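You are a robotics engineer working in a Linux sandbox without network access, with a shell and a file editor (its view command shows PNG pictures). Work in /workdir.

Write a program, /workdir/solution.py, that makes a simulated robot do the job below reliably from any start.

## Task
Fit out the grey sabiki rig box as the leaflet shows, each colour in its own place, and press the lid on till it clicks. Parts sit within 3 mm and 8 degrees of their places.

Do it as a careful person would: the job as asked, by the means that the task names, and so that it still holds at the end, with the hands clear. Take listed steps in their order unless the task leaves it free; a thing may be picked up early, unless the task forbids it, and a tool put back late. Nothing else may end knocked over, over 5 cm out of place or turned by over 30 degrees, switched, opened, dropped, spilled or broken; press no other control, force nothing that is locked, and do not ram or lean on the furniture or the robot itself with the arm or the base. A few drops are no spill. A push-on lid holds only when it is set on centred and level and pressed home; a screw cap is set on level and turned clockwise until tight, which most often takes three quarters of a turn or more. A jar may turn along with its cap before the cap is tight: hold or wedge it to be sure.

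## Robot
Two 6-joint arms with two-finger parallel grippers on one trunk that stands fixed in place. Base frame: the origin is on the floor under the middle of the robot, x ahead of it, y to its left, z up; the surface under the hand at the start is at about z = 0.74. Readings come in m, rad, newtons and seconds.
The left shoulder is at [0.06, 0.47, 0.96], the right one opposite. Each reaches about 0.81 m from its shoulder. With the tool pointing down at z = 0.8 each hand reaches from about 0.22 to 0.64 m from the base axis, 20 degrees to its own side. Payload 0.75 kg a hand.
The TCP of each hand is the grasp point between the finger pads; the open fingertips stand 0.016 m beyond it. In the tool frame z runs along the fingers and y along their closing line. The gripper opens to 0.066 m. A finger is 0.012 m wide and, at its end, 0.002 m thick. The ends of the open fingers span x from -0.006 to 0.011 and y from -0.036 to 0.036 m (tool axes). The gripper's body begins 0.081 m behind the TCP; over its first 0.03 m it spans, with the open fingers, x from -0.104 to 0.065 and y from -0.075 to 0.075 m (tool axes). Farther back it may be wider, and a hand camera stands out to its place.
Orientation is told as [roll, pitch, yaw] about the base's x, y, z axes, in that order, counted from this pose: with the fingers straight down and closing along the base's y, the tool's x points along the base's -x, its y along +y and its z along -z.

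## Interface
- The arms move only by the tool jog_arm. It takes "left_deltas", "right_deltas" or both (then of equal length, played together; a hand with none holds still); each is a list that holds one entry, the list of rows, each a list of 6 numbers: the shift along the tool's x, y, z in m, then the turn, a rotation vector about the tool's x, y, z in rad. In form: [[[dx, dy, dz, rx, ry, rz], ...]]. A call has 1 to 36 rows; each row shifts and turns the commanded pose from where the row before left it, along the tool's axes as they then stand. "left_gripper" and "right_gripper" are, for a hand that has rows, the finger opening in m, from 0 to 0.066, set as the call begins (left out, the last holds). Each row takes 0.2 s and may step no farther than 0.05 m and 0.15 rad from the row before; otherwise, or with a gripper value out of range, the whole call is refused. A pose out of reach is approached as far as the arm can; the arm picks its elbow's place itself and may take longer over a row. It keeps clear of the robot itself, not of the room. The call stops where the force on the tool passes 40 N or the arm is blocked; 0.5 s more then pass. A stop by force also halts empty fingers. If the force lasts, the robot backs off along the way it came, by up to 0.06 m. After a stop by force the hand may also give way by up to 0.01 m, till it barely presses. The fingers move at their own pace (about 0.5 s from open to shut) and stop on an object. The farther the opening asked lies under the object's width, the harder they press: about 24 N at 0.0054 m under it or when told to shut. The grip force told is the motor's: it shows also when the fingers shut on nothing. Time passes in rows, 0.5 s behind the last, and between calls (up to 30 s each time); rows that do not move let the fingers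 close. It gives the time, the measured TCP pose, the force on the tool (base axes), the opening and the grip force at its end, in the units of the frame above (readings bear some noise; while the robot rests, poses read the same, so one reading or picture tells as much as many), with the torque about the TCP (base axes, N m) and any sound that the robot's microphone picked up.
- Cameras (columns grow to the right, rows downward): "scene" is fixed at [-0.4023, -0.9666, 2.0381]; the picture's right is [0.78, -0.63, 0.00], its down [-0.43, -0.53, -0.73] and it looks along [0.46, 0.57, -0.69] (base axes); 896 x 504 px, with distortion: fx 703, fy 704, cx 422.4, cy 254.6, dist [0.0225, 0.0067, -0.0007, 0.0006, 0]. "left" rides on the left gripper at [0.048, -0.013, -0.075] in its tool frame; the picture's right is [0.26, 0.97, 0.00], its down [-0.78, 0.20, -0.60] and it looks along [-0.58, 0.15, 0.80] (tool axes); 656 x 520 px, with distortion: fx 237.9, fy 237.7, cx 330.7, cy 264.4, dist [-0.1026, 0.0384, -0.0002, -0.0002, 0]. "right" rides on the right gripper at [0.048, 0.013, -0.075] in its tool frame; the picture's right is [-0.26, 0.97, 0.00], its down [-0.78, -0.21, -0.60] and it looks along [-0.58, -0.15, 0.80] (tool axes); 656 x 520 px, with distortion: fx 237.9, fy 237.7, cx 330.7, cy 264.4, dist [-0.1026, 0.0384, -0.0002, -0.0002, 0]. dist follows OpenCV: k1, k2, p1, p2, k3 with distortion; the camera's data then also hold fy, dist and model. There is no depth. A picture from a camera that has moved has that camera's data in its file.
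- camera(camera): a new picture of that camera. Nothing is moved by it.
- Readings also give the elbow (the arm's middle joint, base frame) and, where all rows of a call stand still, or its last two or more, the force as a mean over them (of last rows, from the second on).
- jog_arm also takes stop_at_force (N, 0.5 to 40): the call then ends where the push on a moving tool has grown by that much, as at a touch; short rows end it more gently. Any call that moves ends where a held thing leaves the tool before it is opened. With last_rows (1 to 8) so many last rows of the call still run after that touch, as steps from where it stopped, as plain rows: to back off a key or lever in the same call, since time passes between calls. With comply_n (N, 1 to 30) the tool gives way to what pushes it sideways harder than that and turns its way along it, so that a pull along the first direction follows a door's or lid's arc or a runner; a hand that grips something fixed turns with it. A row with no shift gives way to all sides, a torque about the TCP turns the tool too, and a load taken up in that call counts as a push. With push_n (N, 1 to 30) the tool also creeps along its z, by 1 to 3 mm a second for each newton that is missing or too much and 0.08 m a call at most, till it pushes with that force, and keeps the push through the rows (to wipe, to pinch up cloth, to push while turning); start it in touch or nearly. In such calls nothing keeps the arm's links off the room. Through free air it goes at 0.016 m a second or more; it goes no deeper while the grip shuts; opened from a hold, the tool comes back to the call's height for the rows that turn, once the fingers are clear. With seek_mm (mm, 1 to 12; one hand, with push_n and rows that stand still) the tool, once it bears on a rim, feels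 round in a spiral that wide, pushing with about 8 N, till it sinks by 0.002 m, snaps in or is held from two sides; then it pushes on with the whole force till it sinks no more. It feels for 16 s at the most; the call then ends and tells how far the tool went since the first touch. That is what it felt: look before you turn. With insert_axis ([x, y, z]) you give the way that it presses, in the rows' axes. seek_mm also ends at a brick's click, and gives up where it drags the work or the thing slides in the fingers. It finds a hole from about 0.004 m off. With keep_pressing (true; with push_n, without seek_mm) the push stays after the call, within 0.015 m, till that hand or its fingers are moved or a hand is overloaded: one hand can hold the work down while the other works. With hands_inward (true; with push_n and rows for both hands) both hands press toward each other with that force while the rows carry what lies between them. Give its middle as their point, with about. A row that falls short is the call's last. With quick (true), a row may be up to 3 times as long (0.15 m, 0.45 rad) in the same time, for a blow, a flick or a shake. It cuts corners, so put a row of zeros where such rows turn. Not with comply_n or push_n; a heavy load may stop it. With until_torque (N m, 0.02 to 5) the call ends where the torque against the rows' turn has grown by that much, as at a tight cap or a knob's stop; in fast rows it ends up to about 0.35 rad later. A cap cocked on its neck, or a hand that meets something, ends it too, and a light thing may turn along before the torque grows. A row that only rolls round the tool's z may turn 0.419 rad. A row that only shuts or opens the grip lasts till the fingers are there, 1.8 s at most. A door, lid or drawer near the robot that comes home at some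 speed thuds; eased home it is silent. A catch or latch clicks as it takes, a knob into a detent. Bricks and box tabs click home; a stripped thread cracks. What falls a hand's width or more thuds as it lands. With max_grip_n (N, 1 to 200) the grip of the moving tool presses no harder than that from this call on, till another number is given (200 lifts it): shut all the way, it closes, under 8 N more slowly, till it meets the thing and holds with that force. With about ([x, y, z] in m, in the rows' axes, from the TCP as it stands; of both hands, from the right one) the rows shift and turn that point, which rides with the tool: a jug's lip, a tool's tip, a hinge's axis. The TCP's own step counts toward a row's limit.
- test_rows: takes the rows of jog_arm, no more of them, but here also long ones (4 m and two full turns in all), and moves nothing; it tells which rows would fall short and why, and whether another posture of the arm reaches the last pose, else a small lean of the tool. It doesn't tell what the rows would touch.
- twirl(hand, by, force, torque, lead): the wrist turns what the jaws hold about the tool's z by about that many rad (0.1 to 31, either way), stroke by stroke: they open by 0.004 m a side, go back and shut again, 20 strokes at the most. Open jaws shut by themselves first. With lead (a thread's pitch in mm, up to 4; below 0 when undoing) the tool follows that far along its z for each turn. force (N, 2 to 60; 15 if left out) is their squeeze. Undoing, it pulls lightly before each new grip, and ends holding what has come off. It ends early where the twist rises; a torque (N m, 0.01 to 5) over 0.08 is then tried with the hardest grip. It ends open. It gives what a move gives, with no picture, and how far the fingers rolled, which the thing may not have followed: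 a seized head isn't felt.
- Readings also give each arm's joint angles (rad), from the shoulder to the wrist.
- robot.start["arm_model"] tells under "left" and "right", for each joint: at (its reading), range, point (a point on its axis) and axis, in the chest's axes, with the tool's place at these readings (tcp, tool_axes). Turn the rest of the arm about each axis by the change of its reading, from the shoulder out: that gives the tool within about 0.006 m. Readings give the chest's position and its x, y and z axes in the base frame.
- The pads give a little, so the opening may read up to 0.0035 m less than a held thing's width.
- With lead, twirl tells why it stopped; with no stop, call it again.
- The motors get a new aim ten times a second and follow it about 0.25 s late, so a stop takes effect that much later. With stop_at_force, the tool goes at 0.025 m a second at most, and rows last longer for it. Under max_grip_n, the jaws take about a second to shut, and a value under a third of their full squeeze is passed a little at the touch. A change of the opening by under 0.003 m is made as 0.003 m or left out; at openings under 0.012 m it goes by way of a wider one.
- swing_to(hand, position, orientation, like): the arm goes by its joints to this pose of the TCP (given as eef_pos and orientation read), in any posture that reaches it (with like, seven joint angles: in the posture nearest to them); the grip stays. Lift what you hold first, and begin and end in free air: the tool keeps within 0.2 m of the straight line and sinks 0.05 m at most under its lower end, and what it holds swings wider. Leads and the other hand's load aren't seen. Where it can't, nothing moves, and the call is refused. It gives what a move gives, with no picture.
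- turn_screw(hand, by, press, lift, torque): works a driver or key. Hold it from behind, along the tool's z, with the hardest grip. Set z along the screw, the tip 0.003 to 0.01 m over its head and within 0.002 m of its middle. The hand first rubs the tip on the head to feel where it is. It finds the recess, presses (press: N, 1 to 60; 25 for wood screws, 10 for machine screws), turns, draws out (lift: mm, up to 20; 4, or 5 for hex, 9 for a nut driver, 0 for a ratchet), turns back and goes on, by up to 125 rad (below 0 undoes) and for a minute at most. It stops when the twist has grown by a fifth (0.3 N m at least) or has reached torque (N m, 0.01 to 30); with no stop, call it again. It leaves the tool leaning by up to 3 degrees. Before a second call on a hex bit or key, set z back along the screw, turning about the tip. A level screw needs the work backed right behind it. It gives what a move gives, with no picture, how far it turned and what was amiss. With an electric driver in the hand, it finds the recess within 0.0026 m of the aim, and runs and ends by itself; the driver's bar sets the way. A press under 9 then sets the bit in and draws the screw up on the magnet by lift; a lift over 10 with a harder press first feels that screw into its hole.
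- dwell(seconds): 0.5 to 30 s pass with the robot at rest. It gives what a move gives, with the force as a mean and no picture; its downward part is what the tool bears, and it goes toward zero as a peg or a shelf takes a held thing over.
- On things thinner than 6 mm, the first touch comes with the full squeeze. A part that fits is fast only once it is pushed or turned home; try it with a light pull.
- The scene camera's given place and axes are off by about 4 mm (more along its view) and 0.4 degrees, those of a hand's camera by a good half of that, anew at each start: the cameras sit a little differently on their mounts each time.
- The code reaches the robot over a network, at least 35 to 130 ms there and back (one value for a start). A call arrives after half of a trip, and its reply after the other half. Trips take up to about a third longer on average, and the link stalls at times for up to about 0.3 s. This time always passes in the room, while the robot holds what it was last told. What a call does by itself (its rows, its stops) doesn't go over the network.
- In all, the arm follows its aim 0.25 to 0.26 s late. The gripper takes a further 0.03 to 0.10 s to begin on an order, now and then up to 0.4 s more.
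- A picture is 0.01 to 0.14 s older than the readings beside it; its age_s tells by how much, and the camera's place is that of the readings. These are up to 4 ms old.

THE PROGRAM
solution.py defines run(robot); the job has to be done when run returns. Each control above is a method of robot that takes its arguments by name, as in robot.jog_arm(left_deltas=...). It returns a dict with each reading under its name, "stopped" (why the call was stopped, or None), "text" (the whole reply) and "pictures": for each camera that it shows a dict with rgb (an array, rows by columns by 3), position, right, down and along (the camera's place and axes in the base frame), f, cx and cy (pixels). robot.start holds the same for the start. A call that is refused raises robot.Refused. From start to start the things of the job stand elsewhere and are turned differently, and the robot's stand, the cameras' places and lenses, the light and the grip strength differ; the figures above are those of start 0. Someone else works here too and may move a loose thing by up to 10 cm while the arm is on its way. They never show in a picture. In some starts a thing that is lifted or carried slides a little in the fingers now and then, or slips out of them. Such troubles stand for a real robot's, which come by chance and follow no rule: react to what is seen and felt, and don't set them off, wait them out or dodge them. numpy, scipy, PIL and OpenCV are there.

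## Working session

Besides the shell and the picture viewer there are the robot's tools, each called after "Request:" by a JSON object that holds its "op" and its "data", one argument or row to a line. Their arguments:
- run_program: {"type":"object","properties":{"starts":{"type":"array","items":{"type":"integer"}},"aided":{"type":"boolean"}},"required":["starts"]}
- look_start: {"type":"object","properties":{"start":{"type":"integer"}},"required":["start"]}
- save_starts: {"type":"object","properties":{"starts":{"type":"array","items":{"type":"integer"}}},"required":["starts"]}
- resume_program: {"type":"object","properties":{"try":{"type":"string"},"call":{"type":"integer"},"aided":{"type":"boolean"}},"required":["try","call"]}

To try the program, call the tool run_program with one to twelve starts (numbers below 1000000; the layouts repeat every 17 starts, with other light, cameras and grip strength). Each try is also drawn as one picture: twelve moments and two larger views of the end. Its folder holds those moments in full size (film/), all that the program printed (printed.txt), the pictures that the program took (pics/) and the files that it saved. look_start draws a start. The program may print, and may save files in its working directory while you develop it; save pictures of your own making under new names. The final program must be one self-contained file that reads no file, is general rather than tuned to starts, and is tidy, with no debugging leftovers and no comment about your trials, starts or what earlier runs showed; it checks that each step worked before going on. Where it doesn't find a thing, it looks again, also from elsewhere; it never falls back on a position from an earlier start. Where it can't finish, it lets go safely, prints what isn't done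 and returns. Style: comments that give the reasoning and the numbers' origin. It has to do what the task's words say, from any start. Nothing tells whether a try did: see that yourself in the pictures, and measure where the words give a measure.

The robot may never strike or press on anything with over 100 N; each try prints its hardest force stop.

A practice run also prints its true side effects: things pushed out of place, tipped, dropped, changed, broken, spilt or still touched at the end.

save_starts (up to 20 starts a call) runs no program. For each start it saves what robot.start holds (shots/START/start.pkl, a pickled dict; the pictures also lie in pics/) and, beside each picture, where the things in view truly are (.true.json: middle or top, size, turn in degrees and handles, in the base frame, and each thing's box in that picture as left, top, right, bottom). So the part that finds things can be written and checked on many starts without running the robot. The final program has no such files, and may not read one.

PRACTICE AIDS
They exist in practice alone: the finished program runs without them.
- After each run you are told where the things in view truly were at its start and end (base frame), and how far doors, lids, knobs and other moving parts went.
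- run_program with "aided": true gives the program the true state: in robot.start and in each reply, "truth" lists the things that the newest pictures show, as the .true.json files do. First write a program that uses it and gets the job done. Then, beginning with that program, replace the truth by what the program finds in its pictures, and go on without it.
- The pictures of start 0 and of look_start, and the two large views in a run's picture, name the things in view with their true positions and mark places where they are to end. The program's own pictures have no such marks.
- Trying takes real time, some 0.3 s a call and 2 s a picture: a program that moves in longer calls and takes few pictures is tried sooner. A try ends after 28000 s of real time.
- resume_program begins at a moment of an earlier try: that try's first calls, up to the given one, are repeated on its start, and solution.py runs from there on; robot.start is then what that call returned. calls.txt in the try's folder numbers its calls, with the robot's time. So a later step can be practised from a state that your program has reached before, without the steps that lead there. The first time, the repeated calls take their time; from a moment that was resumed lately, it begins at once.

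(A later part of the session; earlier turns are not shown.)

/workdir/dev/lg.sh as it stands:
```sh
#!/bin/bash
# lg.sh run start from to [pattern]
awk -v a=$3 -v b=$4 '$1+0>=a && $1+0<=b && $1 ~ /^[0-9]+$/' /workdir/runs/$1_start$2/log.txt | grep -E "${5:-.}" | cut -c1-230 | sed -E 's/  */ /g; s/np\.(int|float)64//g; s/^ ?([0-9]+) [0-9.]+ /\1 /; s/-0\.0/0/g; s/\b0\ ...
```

View /workdir/tmp/a.png

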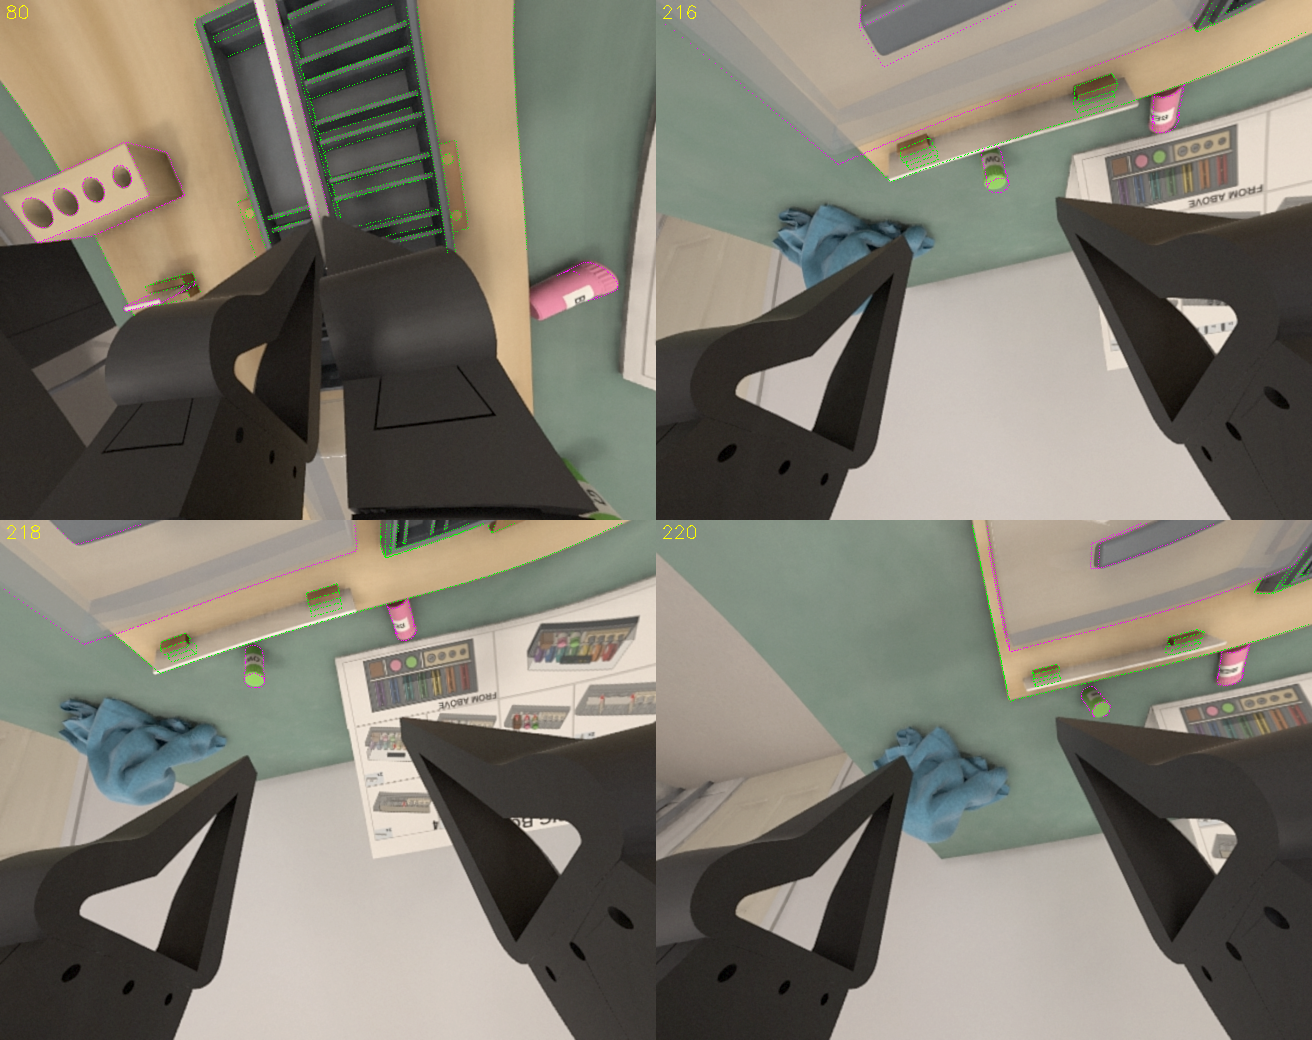

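```bash
cd /workdir && python3 dev/show.py 015 106 39,80 2.3 180,0,500,400; bash dev/lg.sh 015 106 57 76 | grep -v "fingers\|travel" | cut -c1-175
```

```text
57 land r at [-9.2 -8.9 67.2] off (1.9 -0.3 1.5 | 0.1 -0.1 -0.2) lag [0 9 -4 -7 7 3] sag [0 8 11 -2 0 -2] F [1.4, 0.3, 1.6] gap 1.8
58 look r score 0.72 news (-0.4 0.1 -0.3 | 0 0 0.1) off (1.4 -0.2 1.2 | 0 -0.1 -0.1)
58 load 0.17 0.91/168 from grip (-0.1 0 0.3 | -0.1 -0.1 -0.5) at [-10. -1.5 49.3]
59 land r at [-11.8 -8.9 60.5] off (-0.9 -0.3 -5.3 | -0.3 0.4 -0.2) lag [-2 17 0 -6 4 5] sag [-1 8 8 -3 1 -2] F [-3.9, -4.1, -0.8] gap 1.8
60 look r score 0.74 news (0.2 0 0.3 | 0 0 0) off (-0.7 -0.3 -4.9 | -0.2 0.4 -0.2)
60 load 0.17 0.93/168 from grip (-0.1 0 0.2 | -0.2 -0.1 -0.5) at [-11.7 -1.9 43.1]
60 lined up part off (-0.7 -1.9 23.1 | -3.1 0.3 -0.2)
61 move r at [-11.5 -7.7 59.3] off (-0.6 0.8 1.0 | 0.2 0 0.1) lag [0 10 2 -3 4 1] sag [0 12 8 -3 1 0] F [-0.7, -0.8, 0.6] gap 1.8
61 passes (0 -1.5 20.5 | -2.8 0 0) True part off (-0.6 -0.6 21.6 | -2.6 0 0.1)
62 move r at [-10.2 -4.8 57.3] off (0.7 0.1 2.0 | -0.1 0 -0.2) lag [-2 11 7 -3 4 10] sag [0 12 8 -3 1 0] F [-4.4, -3.9, -0.8] gap 1.8
62 passes (0 2.2 17.5 | -2.8 0 0) True part off (0.7 2.3 19.5 | -2.9 0 -0.2)
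63 move r at [-10.3 -3.6 52.9] off (0.7 1.3 5.1 | 0.5 -0.2 -0.4) lag [0 3 3 -3 1 9] sag [0 12 8 -3 1 0] F [-0.1, -1.2, 4.2] gap 1.8
64 move r at [-9.6 -4.4 50.7] off (1.4 0.4 3.9 | 0.3 -0.1 -0.2) lag [-4 8 -4 -4 8 5] sag [0 12 8 -3 1 0] F [-3.6, -4.5, 3.5] gap 1.8
64 passes (0 2.2 10.0 | -2.8 0 0) False part off (1.4 2.7 13.0 | -2.5 -0.1 -0.2)
65 move r at [-11. -8.6 70. ] off (0 0 4.2 | 0.1 -0.2 -0.3) lag [3 41 8 -2 -4 3] sag [0 12 8 -3 1 0] F [3.0, 2.6, -2.0] gap 1.8
65 GO_IN long divider False height -0.5 final
66 land r at [-11.1 -8.4 68.3] off (-0.2 0.2 2.6 | 0.1 -0.2 0) lag [3 4 8 -7 0 2] sag [0 12 8 -3 1 0] F [0.4, -0.1, 0.8] gap 1.8
67 look r score 0.73 news (-0.3 0.3 0.4 | 0 -0.1 0.1) off (-0.4 0.5 3.0 | 0.2 -0.3 0.1)
67 load 0.08 0.90/166 from grip (0.1 0 0.2 | -0.1 0.9 -0.8) at [-11.4 -0.8 51.1]
68 land r at [-12.2 -8.8 64.8] off (-1.2 -0.4 -1.0 | 0 0.1 -0.1) lag [-2 5 15 -4 -3 2] sag [0 8 10 -3 -1 0] F [-2.0, -2.9, 1.6] gap 1.8
69 look r score 0.74 news (0.2 -0.6 -1.0 | -0.1 0 0) off (-1.0 -1.0 -1.9 | -0.1 0.1 -0.1)
69 load 0.08 0.91/166 from grip (0.1 0 0.2 | -0.2 1.0 -0.8) at [-12. -2.5 46.1]
69 lined up part off (-1.0 -2.5 26.1 | -2.8 0 -0.1)
70 move r at [-10. -8.6 58.9] off (0.9 -0.2 0.6 | 0 0.2 -0.1) lag [-1 10 -1 -5 8 5] sag [0 7 15 -2 -4 -1] F [-2.8, -3.1, -0.2] gap 1.8
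70 passes (0 -1.5 20.5 | -2.8 0 0) True part off (0.9 -1.7 21.1 | -2.8 0.2 -0.1)
71 move r at [-9.1 -5.2 57.4] off (1.8 -0.5 2.2 | -0.1 0.1 -0.2) lag [-4 11 6 -2 6 8] sag [0 7 15 -2 -4 -1] F [-3.5, -4.6, -0.1] gap 1.8
71 passes (0 2.2 17.5 | -2.8 0 0) True part off (1.8 1.6 19.7 | -2.9 0.1 -0.2)
72 move r at [-11. -3.4 50.4] off (-0.1 1.3 2.7 | 0.2 0.1 -0.2) lag [-1 5 5 -3 3 6] sag [0 7 15 -2 -4 -1] F [-3.9, -4.1, 3.5] gap 1.8
73 move r at [-9.1 -2.8 48.1] off (1.8 1.9 1.3 | 0.4 0.1 -0.4) lag [-3 11 -9 -1 5 9] sag [0 7 15 -2 -4 -1] F [-0.6, -0.4, 3.2] gap 1.8
73 passes (0 2.2 10.0 | -2.8 0 0) True part off (1.9 4.2 10.3 | -2.4 0.1 -0.4)
74 move r at [-10. -3.2 49.3] off (0.9 4.1 9.9 | 0.4 -0.8 -0.1) lag [8 35 -1 -13 3 13] sag [0 7 15 -2 -4 -1] F [4.3, 4.9, 1.5] gap 1.8
75 move r at [-8.9 -5.9 47.7] off (2.0 1.4 9.2 | 0.5 -0.1 -0.3) lag [-4 -3 -2 -4 11 9] sag [0 7 15 -2 -4 -1] F [-4.3, -6.0, 9.8] gap 1.8
75 passes (0 0.5 2.0 | 0 0 0) False part off (2.1 2.0 10.3 | 0.5 -0.1 -0.3)
76 move r at [-8.3 -8.5 71.7] off (2.6 -0.1 5.9 | 0.5 -0.3 -0.4) lag [-6 39 20 4 -7 -1] sag [0 7 15 -2 -4 -1] F [1.4, 0.4, -1.5] gap 1.8
76 GO_IN long divider False height -0.5 final
```

View /workdir/tmp/a.png

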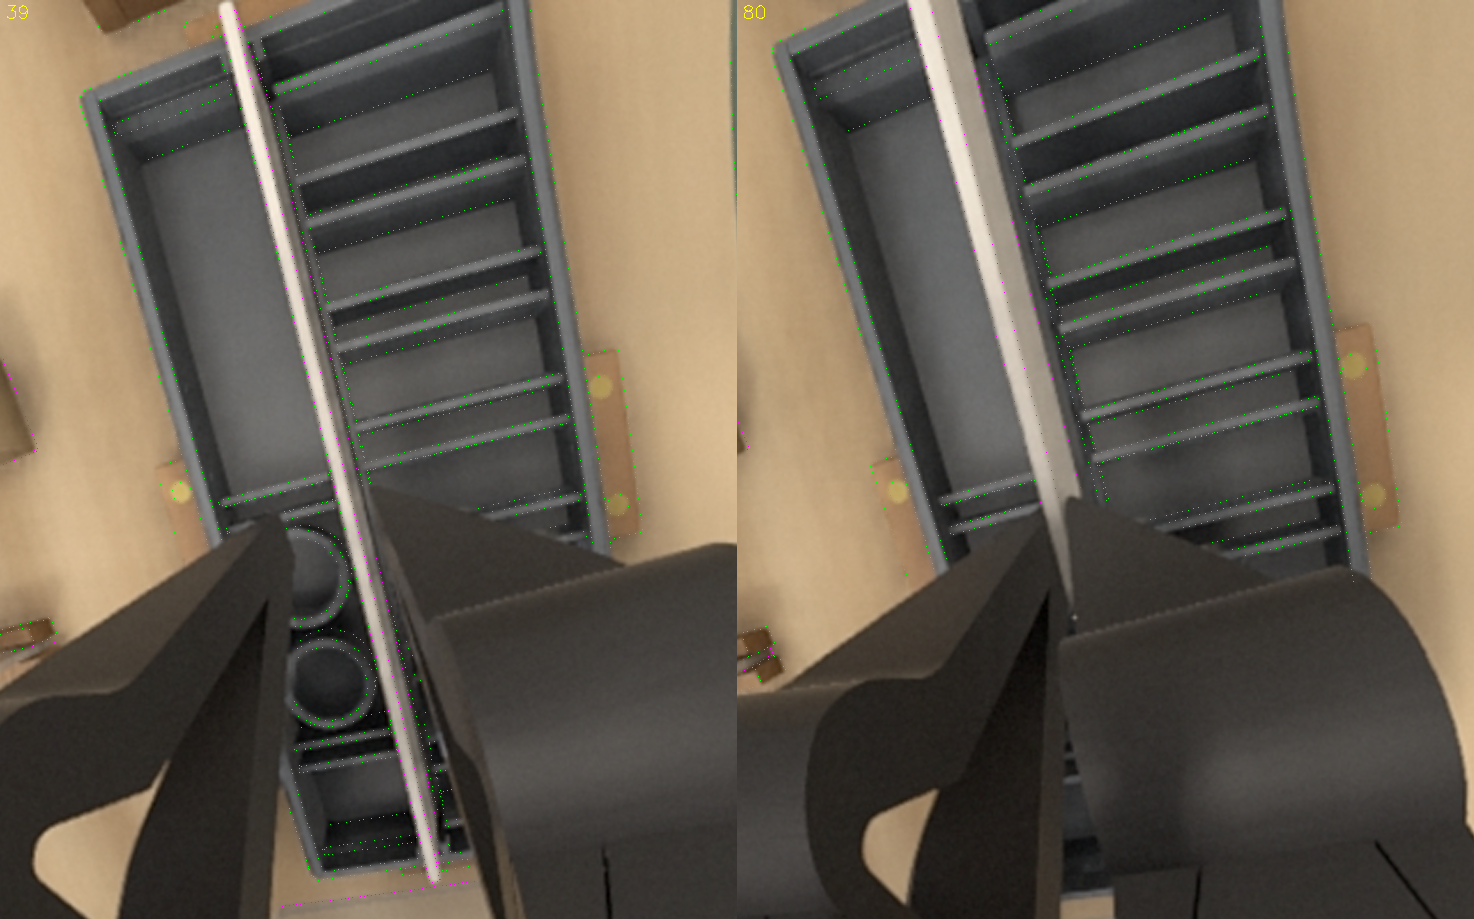

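```bash
cd /workdir && bash dev/lg.sh 015 106 40 57 "see|load|pick|berth|FIT|GO_IN" | cut -c1-150; echo; bash dev/lg.sh 015 106 126 192 "see|load|pick|berth|FIT|GO_IN|PRINT|confirm" | cut -c1-150
```

```text
42 see long divider True 0.94/103 moved (-0.4 0 0 | -2.0 0.8 0.4) at [-11.4 0.4 19.9] (2, 0.15)
42 berth (array([80., -250., 16.]), np.True_)
44 load 0.17 0.75/167 from grip (-0.3 -0.1 0.4 | -0.3 -0.9 -0.5) at [81.3 -252. 43.9]
46 GO_IN long divider True height -0.5 final
49 == FIT long divider True (0.1 0.2 -0.1 | -0.1 0.1 0)
49 pick long divider ('right', 582, 3.0)
51 see long divider True 0.88/290 moved (0.2 0.2 -0.1 | -0.1 -0.9 0) at [80.3 -249.6 15.9] (2, 0.15)
54 see long divider True 0.82/101 moved (0.4 -0.1 0 | -3.1 -1.2 0.5) at [80.7 -249.7 15.8] (2, 0.15)
54 berth (array([-11., 0., 20.]), np.True_)
56 load 0.17 0.85/171 from grip (-0.3 0.4 0.2 | -1.1 -1.0 -1.2) at [-12.6 -2.9 56.1]

128 GO_IN long divider False height -0.5 final
128 berth (array([80., -250., 16.]), np.False_)
130 load 0.17 0.75/168 from grip (-0.1 -0.1 0.2 | -0.3 0.2 -1.1) at [81.4 -251.3 45.8]
135 GO_IN long divider False height -0.5 final
137 load 0.08 0.81/171 from grip (-0.1 -0.2 0.3 | -0.3 -0.3 -0.7) at [80.7 -250.4 31.7]
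139 load 0.08 0.79/171 from grip (-0.1 -0.2 0.3 | -0.3 -0.2 -0.8) at [79.9 -249.1 30.1]
143 GO_IN long divider False height -0.5 final
145 load 0.08 0.80/171 from grip (-0.2 -0.2 0.3 | -0.2 -0.6 -0.4) at [80.8 -249.6 31.9]
147 load 0.08 0.80/171 from grip (-0.2 -0.2 0.3 | -0.3 -0.8 -0.4) at [80.8 -250.8 30.2]
149 GO_IN long divider True height -0.5 final
151 pick long divider ('right', 582, 3.0)
153 see long divider True 0.88/290 moved (0.1 0.1 -0.1 | 0.1 -1.0 0) at [80.1 -249.9 15.9] (2, 0.15)
156 see long divider True 0.85/102 moved (0.5 -0.1 0 | -3.2 -1.0 0.4) at [80.5 -250. 15.9] (2, 0.15)
156 berth (array([-11., 0., 20.]), np.True_)
158 load 0.17 0.85/173 from grip (-0.2 0.3 0.3 | -0.4 -0.7 -0.8) at [-12.7 0.4 60.2]
160 load 0.17 0.91/171 from grip (-0.1 0.1 0.3 | -0.1 -0.2 -0.5) at [-9.9 -2.1 47.3]
165 GO_IN long divider True height -0.5 final
168 confirm long divider 0.93/431 0.92/287 0.85/288 0.80/283 0.94/292 moved (-0.4 0.8 0 | -0.5 0.4 -0.2) (2, 0.15)
168 == FIT long divider True (-0.4 0.8 0 | -0.5 0.4 -0.2)
168 pick long divider ('right', 582, 3.0)
170 see long divider True 0.94/284 moved (0.1 0.4 0 | 0 -0.3 0) at [-11.3 1.2 19.9] (2, 0.15)
173 see long divider True 0.94/101 moved (-0.3 0 0 | -1.7 0.7 0.3) at [-11.6 1.1 19.9] (2, 0.15)
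173 berth (array([80., -250., 16.]), np.True_)
175 load 0.17 0.74/169 from grip (-0.3 -0.1 0.3 | -0.2 -1.1 -0.5) at [79.1 -250.9 44.3]
179 GO_IN long divider False height -0.5 final
181 load 0.08 0.79/168 from grip (-0.3 -0.2 0.3 | -0.2 -1.2 -0.3) at [80. -250.7 32.4]
183 GO_IN long divider True height -0.5 final
186 confirm long divider 0.86/292 0.84/292 0.76/291 0.69/285 0.87/292 moved (0.5 0 -0.1 | -0.4 -0.6 0.2) (2, 0.15)
186 == FIT long divider True (0.5 0 -0.1 | -0.4 -0.6 0.2)
186 pick long divider ('right', 582, 3.0)
188 see long divider True 0.86/290 moved (0.2 0.2 -0.1 | -0.2 -0.9 0) at [80.7 -249.8 15.9] (2, 0.15)
191 see long divider True 0.84/99 moved (-0.2 -0.1 0 | -2.9 -1.9 0.5) at [80.5 -249.9 15.8] (2, 0.15)
191 berth (array([-11., 0., 20.]), np.True_)
```

```bash
cd /workdir && cat src/60_plan.py
```

```text
# ------------------------------------------------------------------ room for the hand

class Terrain:
    """The height of whatever stands on the table, on a grid of 1 mm in kit axes."""

    CORNER, SIZE = np.array([-320, -600]), (720, 1200)

    def __init__(self, bodies, base=None):
        self.heights = np.full(self.SIZE, TABLE_Z, np.float32) if base is None else base.heights.copy()
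        self._grown = {}
        for body in bodies:
            for solid in body.shape.solids:
                self._add(solid, body.pose)

    def _add(self, solid, where):
        corners = carry(where, solid.corners)[:, :2] - self.CORNER
        low, high = np.floor(corners.min(0)).clip(0, self.SIZE).astype(int), np.ceil(corners.max(0) + 1).clip(0, self.SIZE).astype(int)
        x, y = np.ogrid[low[0]:high[0], low[1]:high[1]]
        normals = solid.normals @ where[:3, :3].T
        offsets = solid.offsets + normals @ where[:3, 3] - normals[:, :2] @ self.CORNER
        top, bottom = np.full((x.size, y.size), np.inf), np.full((x.size, y.size), -np.inf)
        for (a, b, c), offset in zip(normals, offsets):
            # Steep faces are pushed out by a third of a cell, so that thin plates leave no gaps.
            limit = (offset + 0.3 * np.hypot(a, b) - a * x - b * y) / (c if abs(c) > 1e-6 else 1e-6)
            top, bottom = (top, np.maximum(bottom, limit)) if c < -1e-6 else (np.minimum(top, limit), bottom)
        patch = self.heights[low[0]:high[0], low[1]:high[1]]
        patch[:] = np.where(top > bottom, np.maximum(patch, top), patch)

    def grown(self, margin):
        if margin not in self._grown:
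            offsets = np.arange(-int(margin), int(margin) + 1)
            disc = (np.hypot(*np.meshgrid(offsets, offsets)) <= margin).astype(np.uint8)
            self._grown[margin] = cv2.dilate(self.heights, disc)
        return self._grown[margin]

    def under(self, points, margin):
        """The greatest height within the margin of each point."""
        cells = np.rint(points[..., :2] - self.CORNER).astype(np.int32)
        return self.grown(margin)[cells[..., 0].clip(0, self.SIZE[0] - 1), cells[..., 1].clip(0, self.SIZE[1] - 1)]

    def room(self, poses, points, margin):
        """For each pose, how far the points that it carries stay above the terrain."""
        placed = points.astype(np.float32) @ np.swapaxes(poses[:, :3, :3], 1, 2).astype(np.float32) + poses[:, None, :3, 3].astype(np.float32)
        return (placed[..., 2] - self.under(placed, margin)).min(1)

    def free_spots(self):
        """The four roomiest spots on the bare board, each with its distance from anything else."""
        bare = cv2.distanceTransform((np.abs(self.heights) < 0.5).astype(np.uint8), cv2.DIST_L2, 5)
        for _ in range(4):
            cell = np.unravel_index(bare.argmax(), bare.shape)
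            yield np.r_[cell + self.CORNER, 0], bare[cell]
            cv2.circle(bare, (int(cell[1]), int(cell[0])), 80, 0, -1)


def finger_points(opening, width):
    """Points on both fingers when open, and on their tips when shut on this width."""
    points = []
    for back in (0, 2.5, 5, 8, 12, 17, 23, 30, 38, 47, 57, 68):
        xs = np.linspace(-1.2 - 0.36 * back, 8.8 + 0.2 * back + 6 * (back > 55), 4 + int(back > 10) + int(back > 25))
        points += [(x, opening / 2 + 1.1 + 0.43 * back, 15.7 - back) for x in xs]
        points += [(x, width / 2 + 0.1 * back + 0.5, 15.7 - back) for x in xs[[0, -1]]]
    return np.vstack([points, np.multiply(points, [1, -1, 1])])


def body_points():
    """Points on the gripper's body, within the robot's data and as the scene camera shows it.

    The fingers' rail is wide but shallow; the camera stands out in front and a narrow housing behind.
    """
    points = [(x, y, z) for x, z in ((-32, -111), (-32, -81), (-16, -81), (0, -81), (16, -81), (32, -81), (32, -111))
              for y in np.linspace(-75, 75, 11)]
    points += [(x, y, z) for x, z in ((42, -74), (58, -66), (68, -76), (68, -95)) for y in np.linspace(-28, 28, 5)]
    points += [(x, y, z) for x, z in ((-62, -110), (-76, -104), (-90, -98), (-104, -92), (-110, -104), (-116, -118))
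               for y in np.linspace(-24, 24, 4)]
    points += [(60 * np.cos(a), 60 * np.sin(a), z) for a in np.arange(12) * np.pi / 6 for z in (-150, -200, -240)]
    return np.array(points)


BODY_POINTS = body_points()
DECK_X, DECK_Z = 185, 855       # base frame: by test_rows, the robot keeps its hands out of the space before and under these

# From roomy to tight: the gap at each side of the part, the gap around the fingers, and a cost.
FITS = ((7, 5, 0), (5, 3.5, 0.1), (3.5, 2.5, 0.3), (2.5, 1.5, 0.7), (2, 0.9, 1.5))
TRAVEL_Z = 72       # above all that stands on the board; the lid's handle is the highest at 62


def opening_for(width, gap):
    return min(width + 2 * gap, WIDE_OPEN)


def posture_cost(arm, tools):
    q = arm.calibration.joints(tools)
    low, high = arm.links.limits
    spare = np.minimum(q - low, high - q).min(1)
    # Near a straight elbow or wrist, small moves of the hand need large ones of the joints.
    cost = 4 * (0.9 - q[:, 2]).clip(0) ** 2 + 4 * (0.6 - q[:, 4]).clip(0) ** 2 + 0.02 * np.abs(q[:, 5])
    cost += 100 * (0.15 - spare).clip(0) ** 2 + 40 * (0.65 - q[:, 2]).clip(0) ** 2
    in_base = arm.links.forward(q)
    x, z = (in_base[:, axis, :3] @ BODY_POINTS.T + in_base[:, axis, 3:] for axis in (0, 2))
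    on_deck = ((x < DECK_X) & (z < DECK_Z)).any(1)
    return np.where((spare > 0.02) & (q[:, 2] > 0.45) & (q[:, 4] > 0.3) & ~on_deck, cost, np.inf)


def rate(arm, terrain, tools, width, spare=0):
    """The cost of having the hand at each of these poses around a part, and the opening to use there."""
    cost = posture_cost(arm, tools) + 0.5 * (np.arccos(-tools[:, 2, 2].clip(-1, 1)) / (45 * DEG)) ** 2
    cost += 1.5 * (tools[:, 2, :3] @ arm.mount[:3, 2] + 0.75).clip(0) ** 2      # a camera that looks down sees best
    opening = np.zeros(len(tools))
    rows = np.flatnonzero(np.isfinite(cost))
    # The body should keep 9 mm off everything; it may come nearer only where nothing else will do.
    wide, narrow = (terrain.room(tools[rows], BODY_POINTS, margin) for margin in (9, 4))
    cost[rows] += np.where(wide > 3, (1 - wide / 20).clip(0) ** 2, np.where(narrow > 0, 6, np.inf))
    cost[rows[np.isinf(posture_cost(arm, pose(40 * Z) @ tools[rows]))]] = np.inf        # the way down from above
    rows = np.flatnonzero(np.isfinite(cost))
    for gap, margin, price in FITS:
        lifted = raised(np.eye(4), spare) @ tools[rows]
        fits = terrain.room(lifted, finger_points(opening_for(width, gap), width), margin) > 0.8
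        cost[rows[fits]] += price
        opening[rows[fits]] = opening_for(width, gap)
        rows = rows[~fits]
    cost[rows] = np.inf
    return cost, opening


def rate_grips(arm, terrain, part, poses, spare=0):
    """The cost of each of the part's grips (columns) at each of its poses (rows)."""
    cost = np.full((len(poses), len(part.grips)), np.inf)
    ups = poses[:, 2, :3]
    # The hand comes straight down, so the fingers have to close about level, and it leans 60 degrees at most.
    fair = (ups @ part.grips[:, :3, 2].T < -0.49) & (np.abs(ups @ part.grips[:, :3, 1].T) < 0.3) & clear_grips(part)
    for width in np.unique(part.widths):
        rows, columns = np.nonzero(fair & (part.widths == width))
        if len(rows):
            tools = poses[rows] @ part.grips[columns]
            keys = np.rint(tools[:, :3].reshape(-1, 12) * np.tile([200, 200, 200, 5], 3) + 0.123) @ np.sqrt(np.arange(2, 14) + 0.37)
            _, firsts, copies = np.unique(keys, return_index=True, return_inverse=True)
            cost[rows, columns] = rate(arm, terrain, tools[firsts], width, spare)[0][copies] + part.grip_costs[columns] / 2
    return cost


@functools.cache
def clear_grips(part):
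    """Which grips keep the gripper's body 4 mm off the part itself."""
    points = BODY_POINTS @ np.swapaxes(part.grips[:, :3, :3], 1, 2) + part.grips[:, None, :3, 3]
    low, high = part.shape.corners.min(0) - 4, part.shape.corners.max(0) + 4
    near = ((points > low) & (points < high)).all(-1)
    inside = np.zeros_like(near)
    for solid in part.shape.solids:
        inside[near] |= (points[near] @ solid.normals.T - solid.offsets < 4).all(-1)
    return ~inside.any(1)


class Route:
    """The cheapest way of a part to its place: with one grip, or set down and taken anew up to twice."""

    REGRIP = 2.0

    def __init__(self, part, arms, terrain):
        self.part, self.arms, self.terrain = part, arms, terrain
        self.berths = [part.berth.at(where) for where in part.place @ part.twins]
        # A part from a holder keeps the bearing that it has there, which is the leaflet's.
        self.to_go = np.where(np.arange(len(self.berths)) > 0, 0.4 * bool(part.homes), 0.0)
        self.finals = len(self.berths)
        self.placing = self._rate(self.berths, part.spare)
        self.widened = False

    def _rate(self, berths, spare):
        poses = np.array([berth.pose for berth in berths])
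        return np.array([rate_grips(arm, self.terrain, self.part, poses, spare) for arm in self.arms])

    def _add_stops(self):
        part, stops = self.part, []
        for berth in part.relays:
            if self.terrain.under(berth.pose[:3, 3], 0) < berth.pose[2, 3] - 8:     # no other part sits there
                stops += [berth.at(where) for where in berth.pose @ part.twins]
        if not part.relays or part.host is not None:
            for spot_at, room in self.terrain.free_spots():
                stops += [Berth(pose(spot_at) @ spin @ rest, 0) for rest in part.rests for spin in spins(Z, 24)
                          if np.linalg.norm((rest[:3, :3] @ part.half)[:2]) + 5 < room]
        self.widened = True
        if not stops:
            return
        costs = self._rate(stops, 0)
        self.berths += stops
        self.placing = np.concatenate([self.placing, costs], 1)
        self.to_go = np.r_[self.to_go, np.full(len(stops), np.inf)]
        for _ in range(2):
            self.to_go[self.finals:] = self.REGRIP + (costs + self._onward()[:, None]).min((0, 2))

    def _onward(self):
        """For each arm and grip, the cost of all that follows the pick."""
        return (self.placing + self.to_go[:, None]).min(1)

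    def pick(self, working, favoured=None):
        """The arm and the number of the grip to take the part with from where it is now, or None."""
        cost = self._rate([Berth(self.part.pose, 0)], 0)[:, 0]
        cost += np.array([[0.15 * (arm is not working)] for arm in self.arms])
        for arm, tool in self.part.grudges:
            alike = np.einsum("nij,ij->n", (self.part.pose @ self.part.grips)[:, :3, :3], tool[:3, :3]) > 2.8    # 26 degrees
            cost[self.arms.index(arm)] += 0.4 * alike
        if favoured is not None:
            cost[self.arms.index(favoured[0]), favoured[1]] -= 0.5
        if (cost + self._onward()).min() > self.REGRIP + 0.5 and not self.widened:
            self._add_stops()
        total = cost + self._onward()
        arm, grip = np.unravel_index(total.argmin(), total.shape)
        return (self.arms[arm], grip) if np.isfinite(total.min()) else None

    def rule_out(self, berth):
        """Give up a berth, with its twins, for the present grip."""
        if not self.widened:
            self._add_stops()
        self.to_go[[np.allclose(other.pose[:3, 3], berth.pose[:3, 3]) for other in self.berths]] = np.inf

    def berth_for(self, arm):
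        """The berth to bring the part to as it sits in the hand, and whether that is its place; or None."""
        tools = np.array([berth.pose for berth in self.berths]) @ inverse(arm.load.pose)
        total = self.to_go.copy()
        for rows, spare in ((slice(self.finals), self.part.spare), (slice(self.finals, None), 0)):
            total[rows] += rate(arm, self.terrain, tools[rows], arm.load.width, spare)[0]
        total[(tools[:, 2, 2] > -0.45) | (np.abs(tools[:, 2, 1]) > 0.3)] = np.inf
        if np.isfinite(total.min()):
            return self.berths[total.argmin()], total.argmin() < self.finals
        if not self.widened:
            self._add_stops()
            return self.berth_for(arm)
        return None
```

```bash
cd /workdir && for s in 15 117 105 110; do echo "== $s"; awk '/fingers [rl] 0.0 ->/{f=1} /see long divider/{if(f){print; f=0}} /GO_IN/{print}' runs/015_start$s/log.txt | sed -E 's/  */ /g' | awk '/see/{s=$0; sub(/.*moved/,"",s); sub(/at .*/,"",s); printf "\n%s %s", $1, s} /GO_IN/{printf " %s", $6}'; echo; done; grep -n "resting(" src/*.py | cut -c1-170; cat dev/ed.py
```

```text
== 15

38  (-0.4 0.0 -0.0 | 0.9 -0.0 -0.2)  False True
69  (-0.0 0.3 -0.0 | -0.2 0.8 0.2)  True
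82  (0.1 0.0 -0.0 | 0.9 0.2 -0.1)  True
103  (-0.1 0.1 -0.0 | -0.1 -0.1 -0.0)  True
116  (-0.1 0.0 -0.0 | 0.8 -0.0 -0.0)  False True
143  (0.7 0.0 -0.0 | 0.6 0.6 -0.5)  True
155  (0.5 0.0 -0.0 | 0.7 0.8 -0.3)  False True
== 117

38  (0.3 0.0 -0.0 | 1.7 0.2 -0.5)  True
57  (0.8 -0.0 -0.0 | 1.3 0.6 -0.9)  True
71  (-0.1 0.0 -0.0 | 1.5 0.0 -0.4)  False False False False True
132  (1.0 0.0 -0.0 | 1.0 0.9 -0.7)  True
146  (0.4 0.1 -0.0 | 1.4 -0.1 -0.3)  False False True
182  (0.7 0.0 -0.0 | 1.3 0.6 -0.2)  True
194  (-0.1 0.0 -0.0 | 0.4 -0.1 -0.3)  True
== 105

24  (-0.4 -0.1 -0.0 | -2.6 -1.8 0.2)  True
46  (0.2 -0.0 -0.0 | -1.6 -0.4 0.2)  True
58  (-0.2 -0.1 -0.0 | -2.6 -1.4 0.3)  True
78  (0.2 -0.0 -0.0 | -1.7 -0.4 0.3)  True
91  (-0.0 -0.1 -0.0 | -2.4 -1.2 0.4)  False False False False False True
161  (-0.2 -0.0 -0.0 | -1.8 0.7 0.2)  True
174  (0.1 -0.1 -0.0 | -2.6 -0.9 0.3)  False False False False True
== 110

26  (-0.5 -0.0 -0.0 | -2.0 -0.2 0.2)  True
37  (-0.1 -0.0 -0.0 | -1.9 -0.2 0.2)  True
58  (0.9 0.0 -0.0 | 0.1 -1.9 -0.1)  True
70  (-0.5 -0.0 -0.0 | -1.5 0.5 0.2)  False False True
106  (-0.1 -0.0 -0.0 | -0.2 1.4 0.1)  True
118  (0.2 -0.0 -0.0 | -1.8 0.8 0.4)  True
140  (1.0 -0.0 -0.0 | 0.1 -0.8 -0.2)  True
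152  (-0.7 -0.0 -0.0 | -1.7 -0.1 0.2)  True
163  (-0.7 -0.0 -0.0 | -1.8 -0.3 0.3)  True
src/70_find.py:66:def resting(shift, yaw, footing=LEVEL):
src/70_find.py:127:    matches = [fit_body(view, Body(part.shape, alike), others, resting(1.5, 2, footing), view.hand)
src/70_find.py:161:        match = fit_body(view, Body(part.shape, where), others, resting(3, 8, footing), view.hand)
src/80_bench.py:92:            match = fit_body(view, Body(part.shape, raised(last, height)), others, resting(shift, yaw, footing), view.hand)
src/85_work.py:214:        return [fit_body(view, Body(part.shape, raised(expected, height)), others, resting(*doubts), view.hand)
src/85_work.py:224:    seated = fit_in_stereo(views, Body(part.shape, expected), others, resting(0.7, 1, (part.tolerance[1] / 5, 0.3)))
src/85_work.py:332:            match = fit_body(view, part, bench.around(part), resting(1, 2, SLOTTED), view.hand)
def sub(path, old, new, count=1):
    s=open(path).read(); assert old in s, (path, old); open(path,'w').write(s.replace(old,new,count))
def between(path, a, b, new):
    s=open(path).read(); i=s.index(a); j=s.index(b,i) if b else len(s); open(path,'w').write(s[:i]+new+s[j:])
G,V,K,P,A,L,F,B,W=['/workdir/src/'+n+'.py' for n in('10_geom','20_vision','30_kit','40_parts','50_arm','60_plan','70_find','80_bench','85_work')];H='/workdir/dev/hooks.py'
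```

```bash
cd /workdir && cat src/20_vision.py
```

```text
# ------------------------------------------------------------------ pictures

class View:
    """A picture with its lens and the pose of its camera (columns: right, down, along)."""

    def __init__(self, picture):
        self.rgb = np.asarray(picture["rgb"])[:, :, :3].astype(np.float32)
        self.size = np.array(self.rgb.shape[1::-1])
        self.focal = np.array([picture["f"], picture.get("fy", picture["f"])])
        self.middle = np.array([picture["cx"], picture["cy"]])
        self.lens = np.array(picture.get("dist", np.zeros(5)), float)
        axes = np.array([picture["right"], picture["down"], picture["along"]], float).T
        self.told = pose(1000 * np.array(picture["position"]), squared_up(axes))
        self.pose = self.told
        self.hand = []          # the bodies that ride with the camera and hide part of its picture

    @property
    def eye(self):
        return self.pose[:3, 3]

    def _distort(self, flat):
        k1, k2, p1, p2, k3 = self.lens
        x, y = flat[..., 0], flat[..., 1]
        r = x * x + y * y
        gain = 1 + r * (k1 + r * (k2 + r * k3))
        return np.stack([x * gain + 2 * p1 * x * y + p2 * (r + 2 * x * x),
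                         y * gain + p1 * (r + 2 * y * y) + 2 * p2 * x * y], -1)

    def pixels(self, points):
        local = (points - self.eye) @ self.pose[:3, :3]
        return self._distort(local[..., :2] / np.maximum(local[..., 2:], 1.0)) * self.focal + self.middle

    def rays(self, pixels):
        seen = (np.asarray(pixels, float) - self.middle) / self.focal
        flat = seen.copy()
        for _ in range(12):
            flat += 0.8 * (seen - self._distort(flat))
        return unit(np.concatenate([flat, np.ones_like(flat[..., :1])], -1) @ self.pose[:3, :3].T)

    def at_height(self, pixels, z):
        rays = self.rays(pixels)
        return self.eye + rays * (z - self.eye[2]) / np.minimum(rays[..., 2:], -1e-6)

    def shows(self, pixels, margin=3):
        inside = (pixels > margin) & (pixels < (self.size - 1 - margin).astype(np.float32))
        return inside[..., 0] & inside[..., 1]

    def colours(self, pixels):
        return lookup(self.rgb, pixels)

    @functools.lru_cache(maxsize=5)
    def slopes(self, blur):
        """Gradients in x and y of the blurred picture, and that picture."""
        soft = cv2.GaussianBlur(self.rgb, (0, 0), blur)
        return cv2.Sobel(soft, -1, 1, 0, scale=0.125), cv2.Sobel(soft, -1, 0, 1, scale=0.125), soft


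def lookup(image, pixels):
    """Bilinear samples of an image at pixel positions of any shape."""
    pixels = np.asarray(pixels, np.float32)
    flat = pixels.reshape(-1, 2)
    padded = np.zeros((len(flat) // 512 * 512 + 512, 2), np.float32)
    padded[:len(flat)] = flat
    found = cv2.remap(image, padded.reshape(-1, 512, 2), None, cv2.INTER_LINEAR, borderMode=cv2.BORDER_REPLICATE)
    return found.reshape(len(padded), -1)[:len(flat)].reshape(pixels.shape[:-1] + image.shape[2:])


DARK = 12.0     # grey levels added before ratios are taken, so that grain in the shadows is no edge
GLOOM = (50, 42, 35)
SHADOW = 0.6    # the hand's shadow takes up to half of the light off a part


class Edges:
    """The visible edge points of some bodies, each with the change of colour expected across it.

    Colour changes are ratios, so they hold under any brightness and colour cast. With 'shadow',
    either side may also lie in a shadow that deep (a logarithm), such as the hand casts on a part.
    """

    def __init__(self, view, bodies, others, most=1200, side=1.2, shun=(), shadow=0.0):
        points, runs, lots = [], [], []
        for body in bodies:
            shape = body.shape
            facing = ((carry(inverse(body.pose), view.eye) - shape.points) * shape.normals).sum(-1) > 0
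            rows = np.flatnonzero((facing[0] != facing[1]) | (facing[0] & shape.sharp))
            points.append(carry(body.pose, shape.points[rows]))
            runs.append(shape.runs[rows] @ body.pose[:3, :3].T)
            lots.append(shape.lots[rows])
        points, runs, lots = map(np.concatenate, (points, runs, lots))
        pixels = view.pixels(points)
        along = view.pixels(points + runs) - pixels
        length = np.linalg.norm(along, axis=1)
        inside = view.shows(pixels) & ((points - view.eye) @ view.pose[:3, 2] > 10)
        # About one point in 2 px is all that holds news; about half of those picked turn out hidden.
        pitch = max(2.0, np.minimum(length[inside], 8).sum() / (2 * most))
        rows = np.flatnonzero(inside & (lots < length / pitch))
        everything = list(bodies) + list(others) + list(shun)
        distance = np.linalg.norm(points[rows] - view.eye, axis=1)
        rows = rows[cast(everything, view.eye, unit(points[rows] - view.eye))[0] > distance - 0.4]
        across = unit(along[rows])[:, ::-1] * [1, -1]
        _, colour, owner = cast(everything, view.eye, view.rays(
            np.concatenate([pixels[rows] + side * across, pixels[rows] - side * across])))
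        change = np.subtract(*np.split(np.log(colour + DARK), 2))
        size = np.linalg.norm(change, axis=1)
        keep = size > 0.12
        if shun:
            # Beside a finger the finger's own outline would be taken for the edge.
            probes = np.concatenate([pixels[rows] + (side + 3) * across, pixels[rows] - (side + 3) * across])
            keep &= (cast(shun, view.eye, view.rays(probes))[2] < 0).reshape(2, -1).all(0)
        rows = rows[keep]
        self.view, self.points, self.runs, self.size = view, points[rows], runs[rows], size[keep]
        changes = [unit(change)]
        if shadow:
            # The side of a neighbouring part may be all but black in the gap between the two.
            neighbour = (owner >= len(bodies)) & np.array([body.loose for body in everything])[owner]
            gloomy = np.subtract(*np.split(np.log(np.where(neighbour[:, None], GLOOM, colour) + DARK), 2))
            changes += [0.88 * unit(change - shadow), 0.88 * unit(change + shadow), unit(gloomy)]
        self.changes = np.stack(changes, 1)[keep].astype(np.float32)

    def __len__(self):
        return len(self.points)

    def in_picture(self, motion, pivot):
        """Pixels, their derivatives by a step about the pivot, and the directions across the edges."""
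        points = carry(motion, self.points)
        pixels = self.view.pixels(points)
        by_shift = np.stack([self.view.pixels(points + 0.1 * axis) - pixels for axis in (X, Y, Z)], -1) / 0.1
        by_turn = np.cross((points - pivot)[:, None], by_shift)
        across = unit(np.einsum("nij,nj->ni", by_shift, self.runs @ motion[:3, :3].T))[:, ::-1] * [1, -1]
        return pixels, np.concatenate([by_shift, by_turn], -1), across

    def response(self, pixels, across, blur):
        """How much the picture at pixels (points x trials x 2) looks like each edge, from 0 to 1, and the raw slope."""
        gx, gy, soft = (np.ascontiguousarray(lookup(image, pixels).swapaxes(1, 2)) for image in self.view.slopes(blur))
        nx, ny = across.T.astype(np.float32)[:, :, None, None]
        slope = gx * nx + gy * ny
        scale = np.float32(2.5 * np.hypot(blur, 0.8)) / (soft + DARK)       # from a blurred step's slope to its height
        wanted = np.maximum((self.changes @ (slope * scale)).max(1), 0)
        total = ((gx * gx + gy * gy) * scale * scale).sum(1)
        # An edge of another direction or another colour change counts for little.
        strength = wanted * wanted * wanted / (total + 1e-4)
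        half = np.minimum(0.25 * self.size, 0.25).astype(np.float32)[:, None]
        return strength ** 2 / (strength ** 2 + half ** 2) * self.view.shows(pixels, 1), (self.changes @ slope).max(1)

    def measure(self, motion, pivot, reach):
        """Across each point: its derivatives by a step, and the offsets (px) and strengths of the three best edges."""
        pixels, slopes, across = self.in_picture(motion, pivot)
        offsets = np.arange(-np.ceil(reach) - 1, np.ceil(reach) + 2)
        strength, slope = self.response(pixels[:, None] + offsets[:, None] * across[:, None], across,
                                        0.8 if reach < 7 else 1.5)
        before, here, after = slope[:, :-2], slope[:, 1:-1], slope[:, 2:]
        strength = strength[:, 1:-1] * ((here > before) & (here >= after))
        place = (offsets[1:-1] + 0.5 * (before - after) / np.minimum(before + after - 2 * here, -1e-6)).clip(-99, 99)
        best = np.argsort(-strength, axis=1)[:, :3]
        return (np.einsum("ni,nij->nj", across, slopes),
                np.take_along_axis(place, best, 1), np.take_along_axis(strength, best, 1))


class Match:
    """Outcome of a fit: the pose, its covariance, and the share of the expected edges that was seen."""

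    def __init__(self, where, cov, score, count):
        self.pose, self.cov, self.score, self.count = where, cov, score, count


RANDOM = np.random.default_rng(0)


def rough_steps(edges, pivot, cov, blurs, keep):
    """The best few steps from a random search within the covariance, narrowed down blur by blur."""
    values, vectors = np.linalg.eigh(cov)
    root = vectors * np.sqrt(values.clip(0))
    pixels, slopes, across = edges.in_picture(np.eye(4), pivot)
    moves = (slopes @ root).astype(np.float32)
    sway = np.sqrt((moves ** 2).sum(1).mean(0)) + 1e-6          # px moved per standard deviation
    trials = RANDOM.normal(size=(int(np.clip(2 * sway @ sway, 900, 5000)), 6))
    trials[0] = 0
    for blur in blurs:
        places = pixels[:, None].astype(np.float32) + (moves @ trials.T.astype(np.float32)).transpose(0, 2, 1)
        score = edges.response(places, across, blur)[0].mean(0) - 0.004 * (trials ** 2).sum(1)
        ranked = trials[np.argsort(-score)]
        best = []
        for trial in ranked[:200]:
            if len(best) < 6 and all(np.linalg.norm((trial - b) * sway) > 1.5 * blur for b in best):
                best.append(trial)
        jitter = RANDOM.normal(size=(len(best), 60, 6)) * np.minimum(0.6 * blur / sway, 0.6)
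        jitter[:, 0] = 0
        trials = (np.array(best)[:, None] + jitter).reshape(-1, 6)
    return [root @ b for b in best[:keep]]


def refine(edge_sets, frame, step, cov, reaches, prior=None):
    """Fit the pose of a frame that carries the edges, seen in one view or several, starting a step away from it."""
    information = np.linalg.inv(cov)
    prior = frame if prior is None else prior
    now = nudged(frame, step)
    normal, score, count = information, 0.0, sum(map(len, edge_sets))
    if count < 8:
        return Match(now, cov, score, count)
    for reach in reaches:
        found = [edges.measure(now @ inverse(frame), now[:3, 3], reach) for edges in edge_sets if len(edges)]
        jacobian, place, strength = map(np.concatenate, zip(*found))
        off, step = difference(now, prior), np.zeros(6)
        for width in np.geomspace(reach / 2, max(reach / 5, 0.7), 6):
            miss = place - (jacobian @ step)[:, None]
            weight = strength * np.exp(-0.5 * (miss / width) ** 2)
            weight /= weight.sum(1, keepdims=True) + 0.25
            # Neighbouring points share their errors: together they count as 1 px each, not a fraction.
            scale = 1 / max(width, 1.0) ** 2
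            normal = information + scale * jacobian.T @ (weight.sum(1)[:, None] * jacobian)
            step = np.linalg.solve(normal, scale * jacobian.T @ (weight * place).sum(1) - information @ off)
        score = (strength * np.exp(-0.5 * (place - (jacobian @ step)[:, None]) ** 2)).max(1).mean()
        now = nudged(now, step)
    return Match(now, np.linalg.inv(normal), score, count)


def sway_px(edges, pivot, cov):
    """How far the edges may lie off in the picture (root mean square, px)."""
    slopes = edges.in_picture(np.eye(4), pivot)[1]
    return np.sqrt(np.einsum("nij,jk,nik->n", slopes, cov, slopes).mean())


def align(view, bodies, others, frame, cov, **options):
    """Match of the frame that carries the bodies; the bodies themselves are left where they are."""
    edges = Edges(view, bodies, others, 500, **options)
    if len(edges) < 8:
        return Match(frame, cov, 0.0, 0)
    sway = sway_px(edges, frame[:3, 3], cov)
    steps = [np.zeros(6)]
    if sway > 3:
        blurs = [blur for blur in (8.0, 5.0, 3.0, 1.5) if blur < sway / 2.5] or [1.5]
        coarse = Edges(view, bodies, others, 200, side=max(blurs[0] / 1.5, 1.2), **options)
        if len(coarse) >= 8:
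            steps += rough_steps(coarse, frame[:3, 3], cov, blurs + [1.5], 3)
    reaches = (8, 4) if sway > 3 else (5,)
    return max((refine([edges], frame, step, cov, reaches) for step in steps), key=lambda m: m.score)


def fit_body(view, body, others, cov, shun=()):
    """Match of one body near its pose."""
    rough = align(view, [body], others, body.pose, cov, shun=shun, shadow=SHADOW)
    edges = Edges(view, [Body(body.shape, rough.pose)], others, shun=shun, shadow=SHADOW)
    return refine([edges], rough.pose, np.zeros(6), cov, (4, 2.5), prior=body.pose)


def fit_in_stereo(views, body, others, cov):
    """Match of one body in views from several sides, which tell its distance far better than its size in one does."""
    where = body.pose
    for reaches in ((8, 4), (4, 2.5)):
        edge_sets = [Edges(view, [Body(body.shape, where)], others, shun=view.hand, shadow=SHADOW) for view in views]
        match = refine(edge_sets, where, np.zeros(6), cov, reaches, prior=body.pose)
        where = match.pose
    return match


def fit_camera(view, bodies, others, frame, cov, shun=()):
    """Correct the view's pose by bodies that are known to stand still.

    The camera rides on the frame, as do the shunned bodies (the fingers and what they hold);
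    all are moved. Returns the match of the frame.
    """
    def ride(world_motion):
        back = inverse(world_motion)
        view.pose = back @ view.pose
        for body in shun:
            body.pose = back @ body.pose
        return back

    now = ride(align(view, bodies, others, frame, cov, shun=shun).pose @ inverse(frame)) @ frame
    edges = Edges(view, bodies, others, 1500, shun=shun)
    match = refine([edges], now, np.zeros(6), cov, (4, 2.5), prior=now @ inverse(frame) @ now)
    match.pose = ride(match.pose @ inverse(now)) @ now
    return match
```

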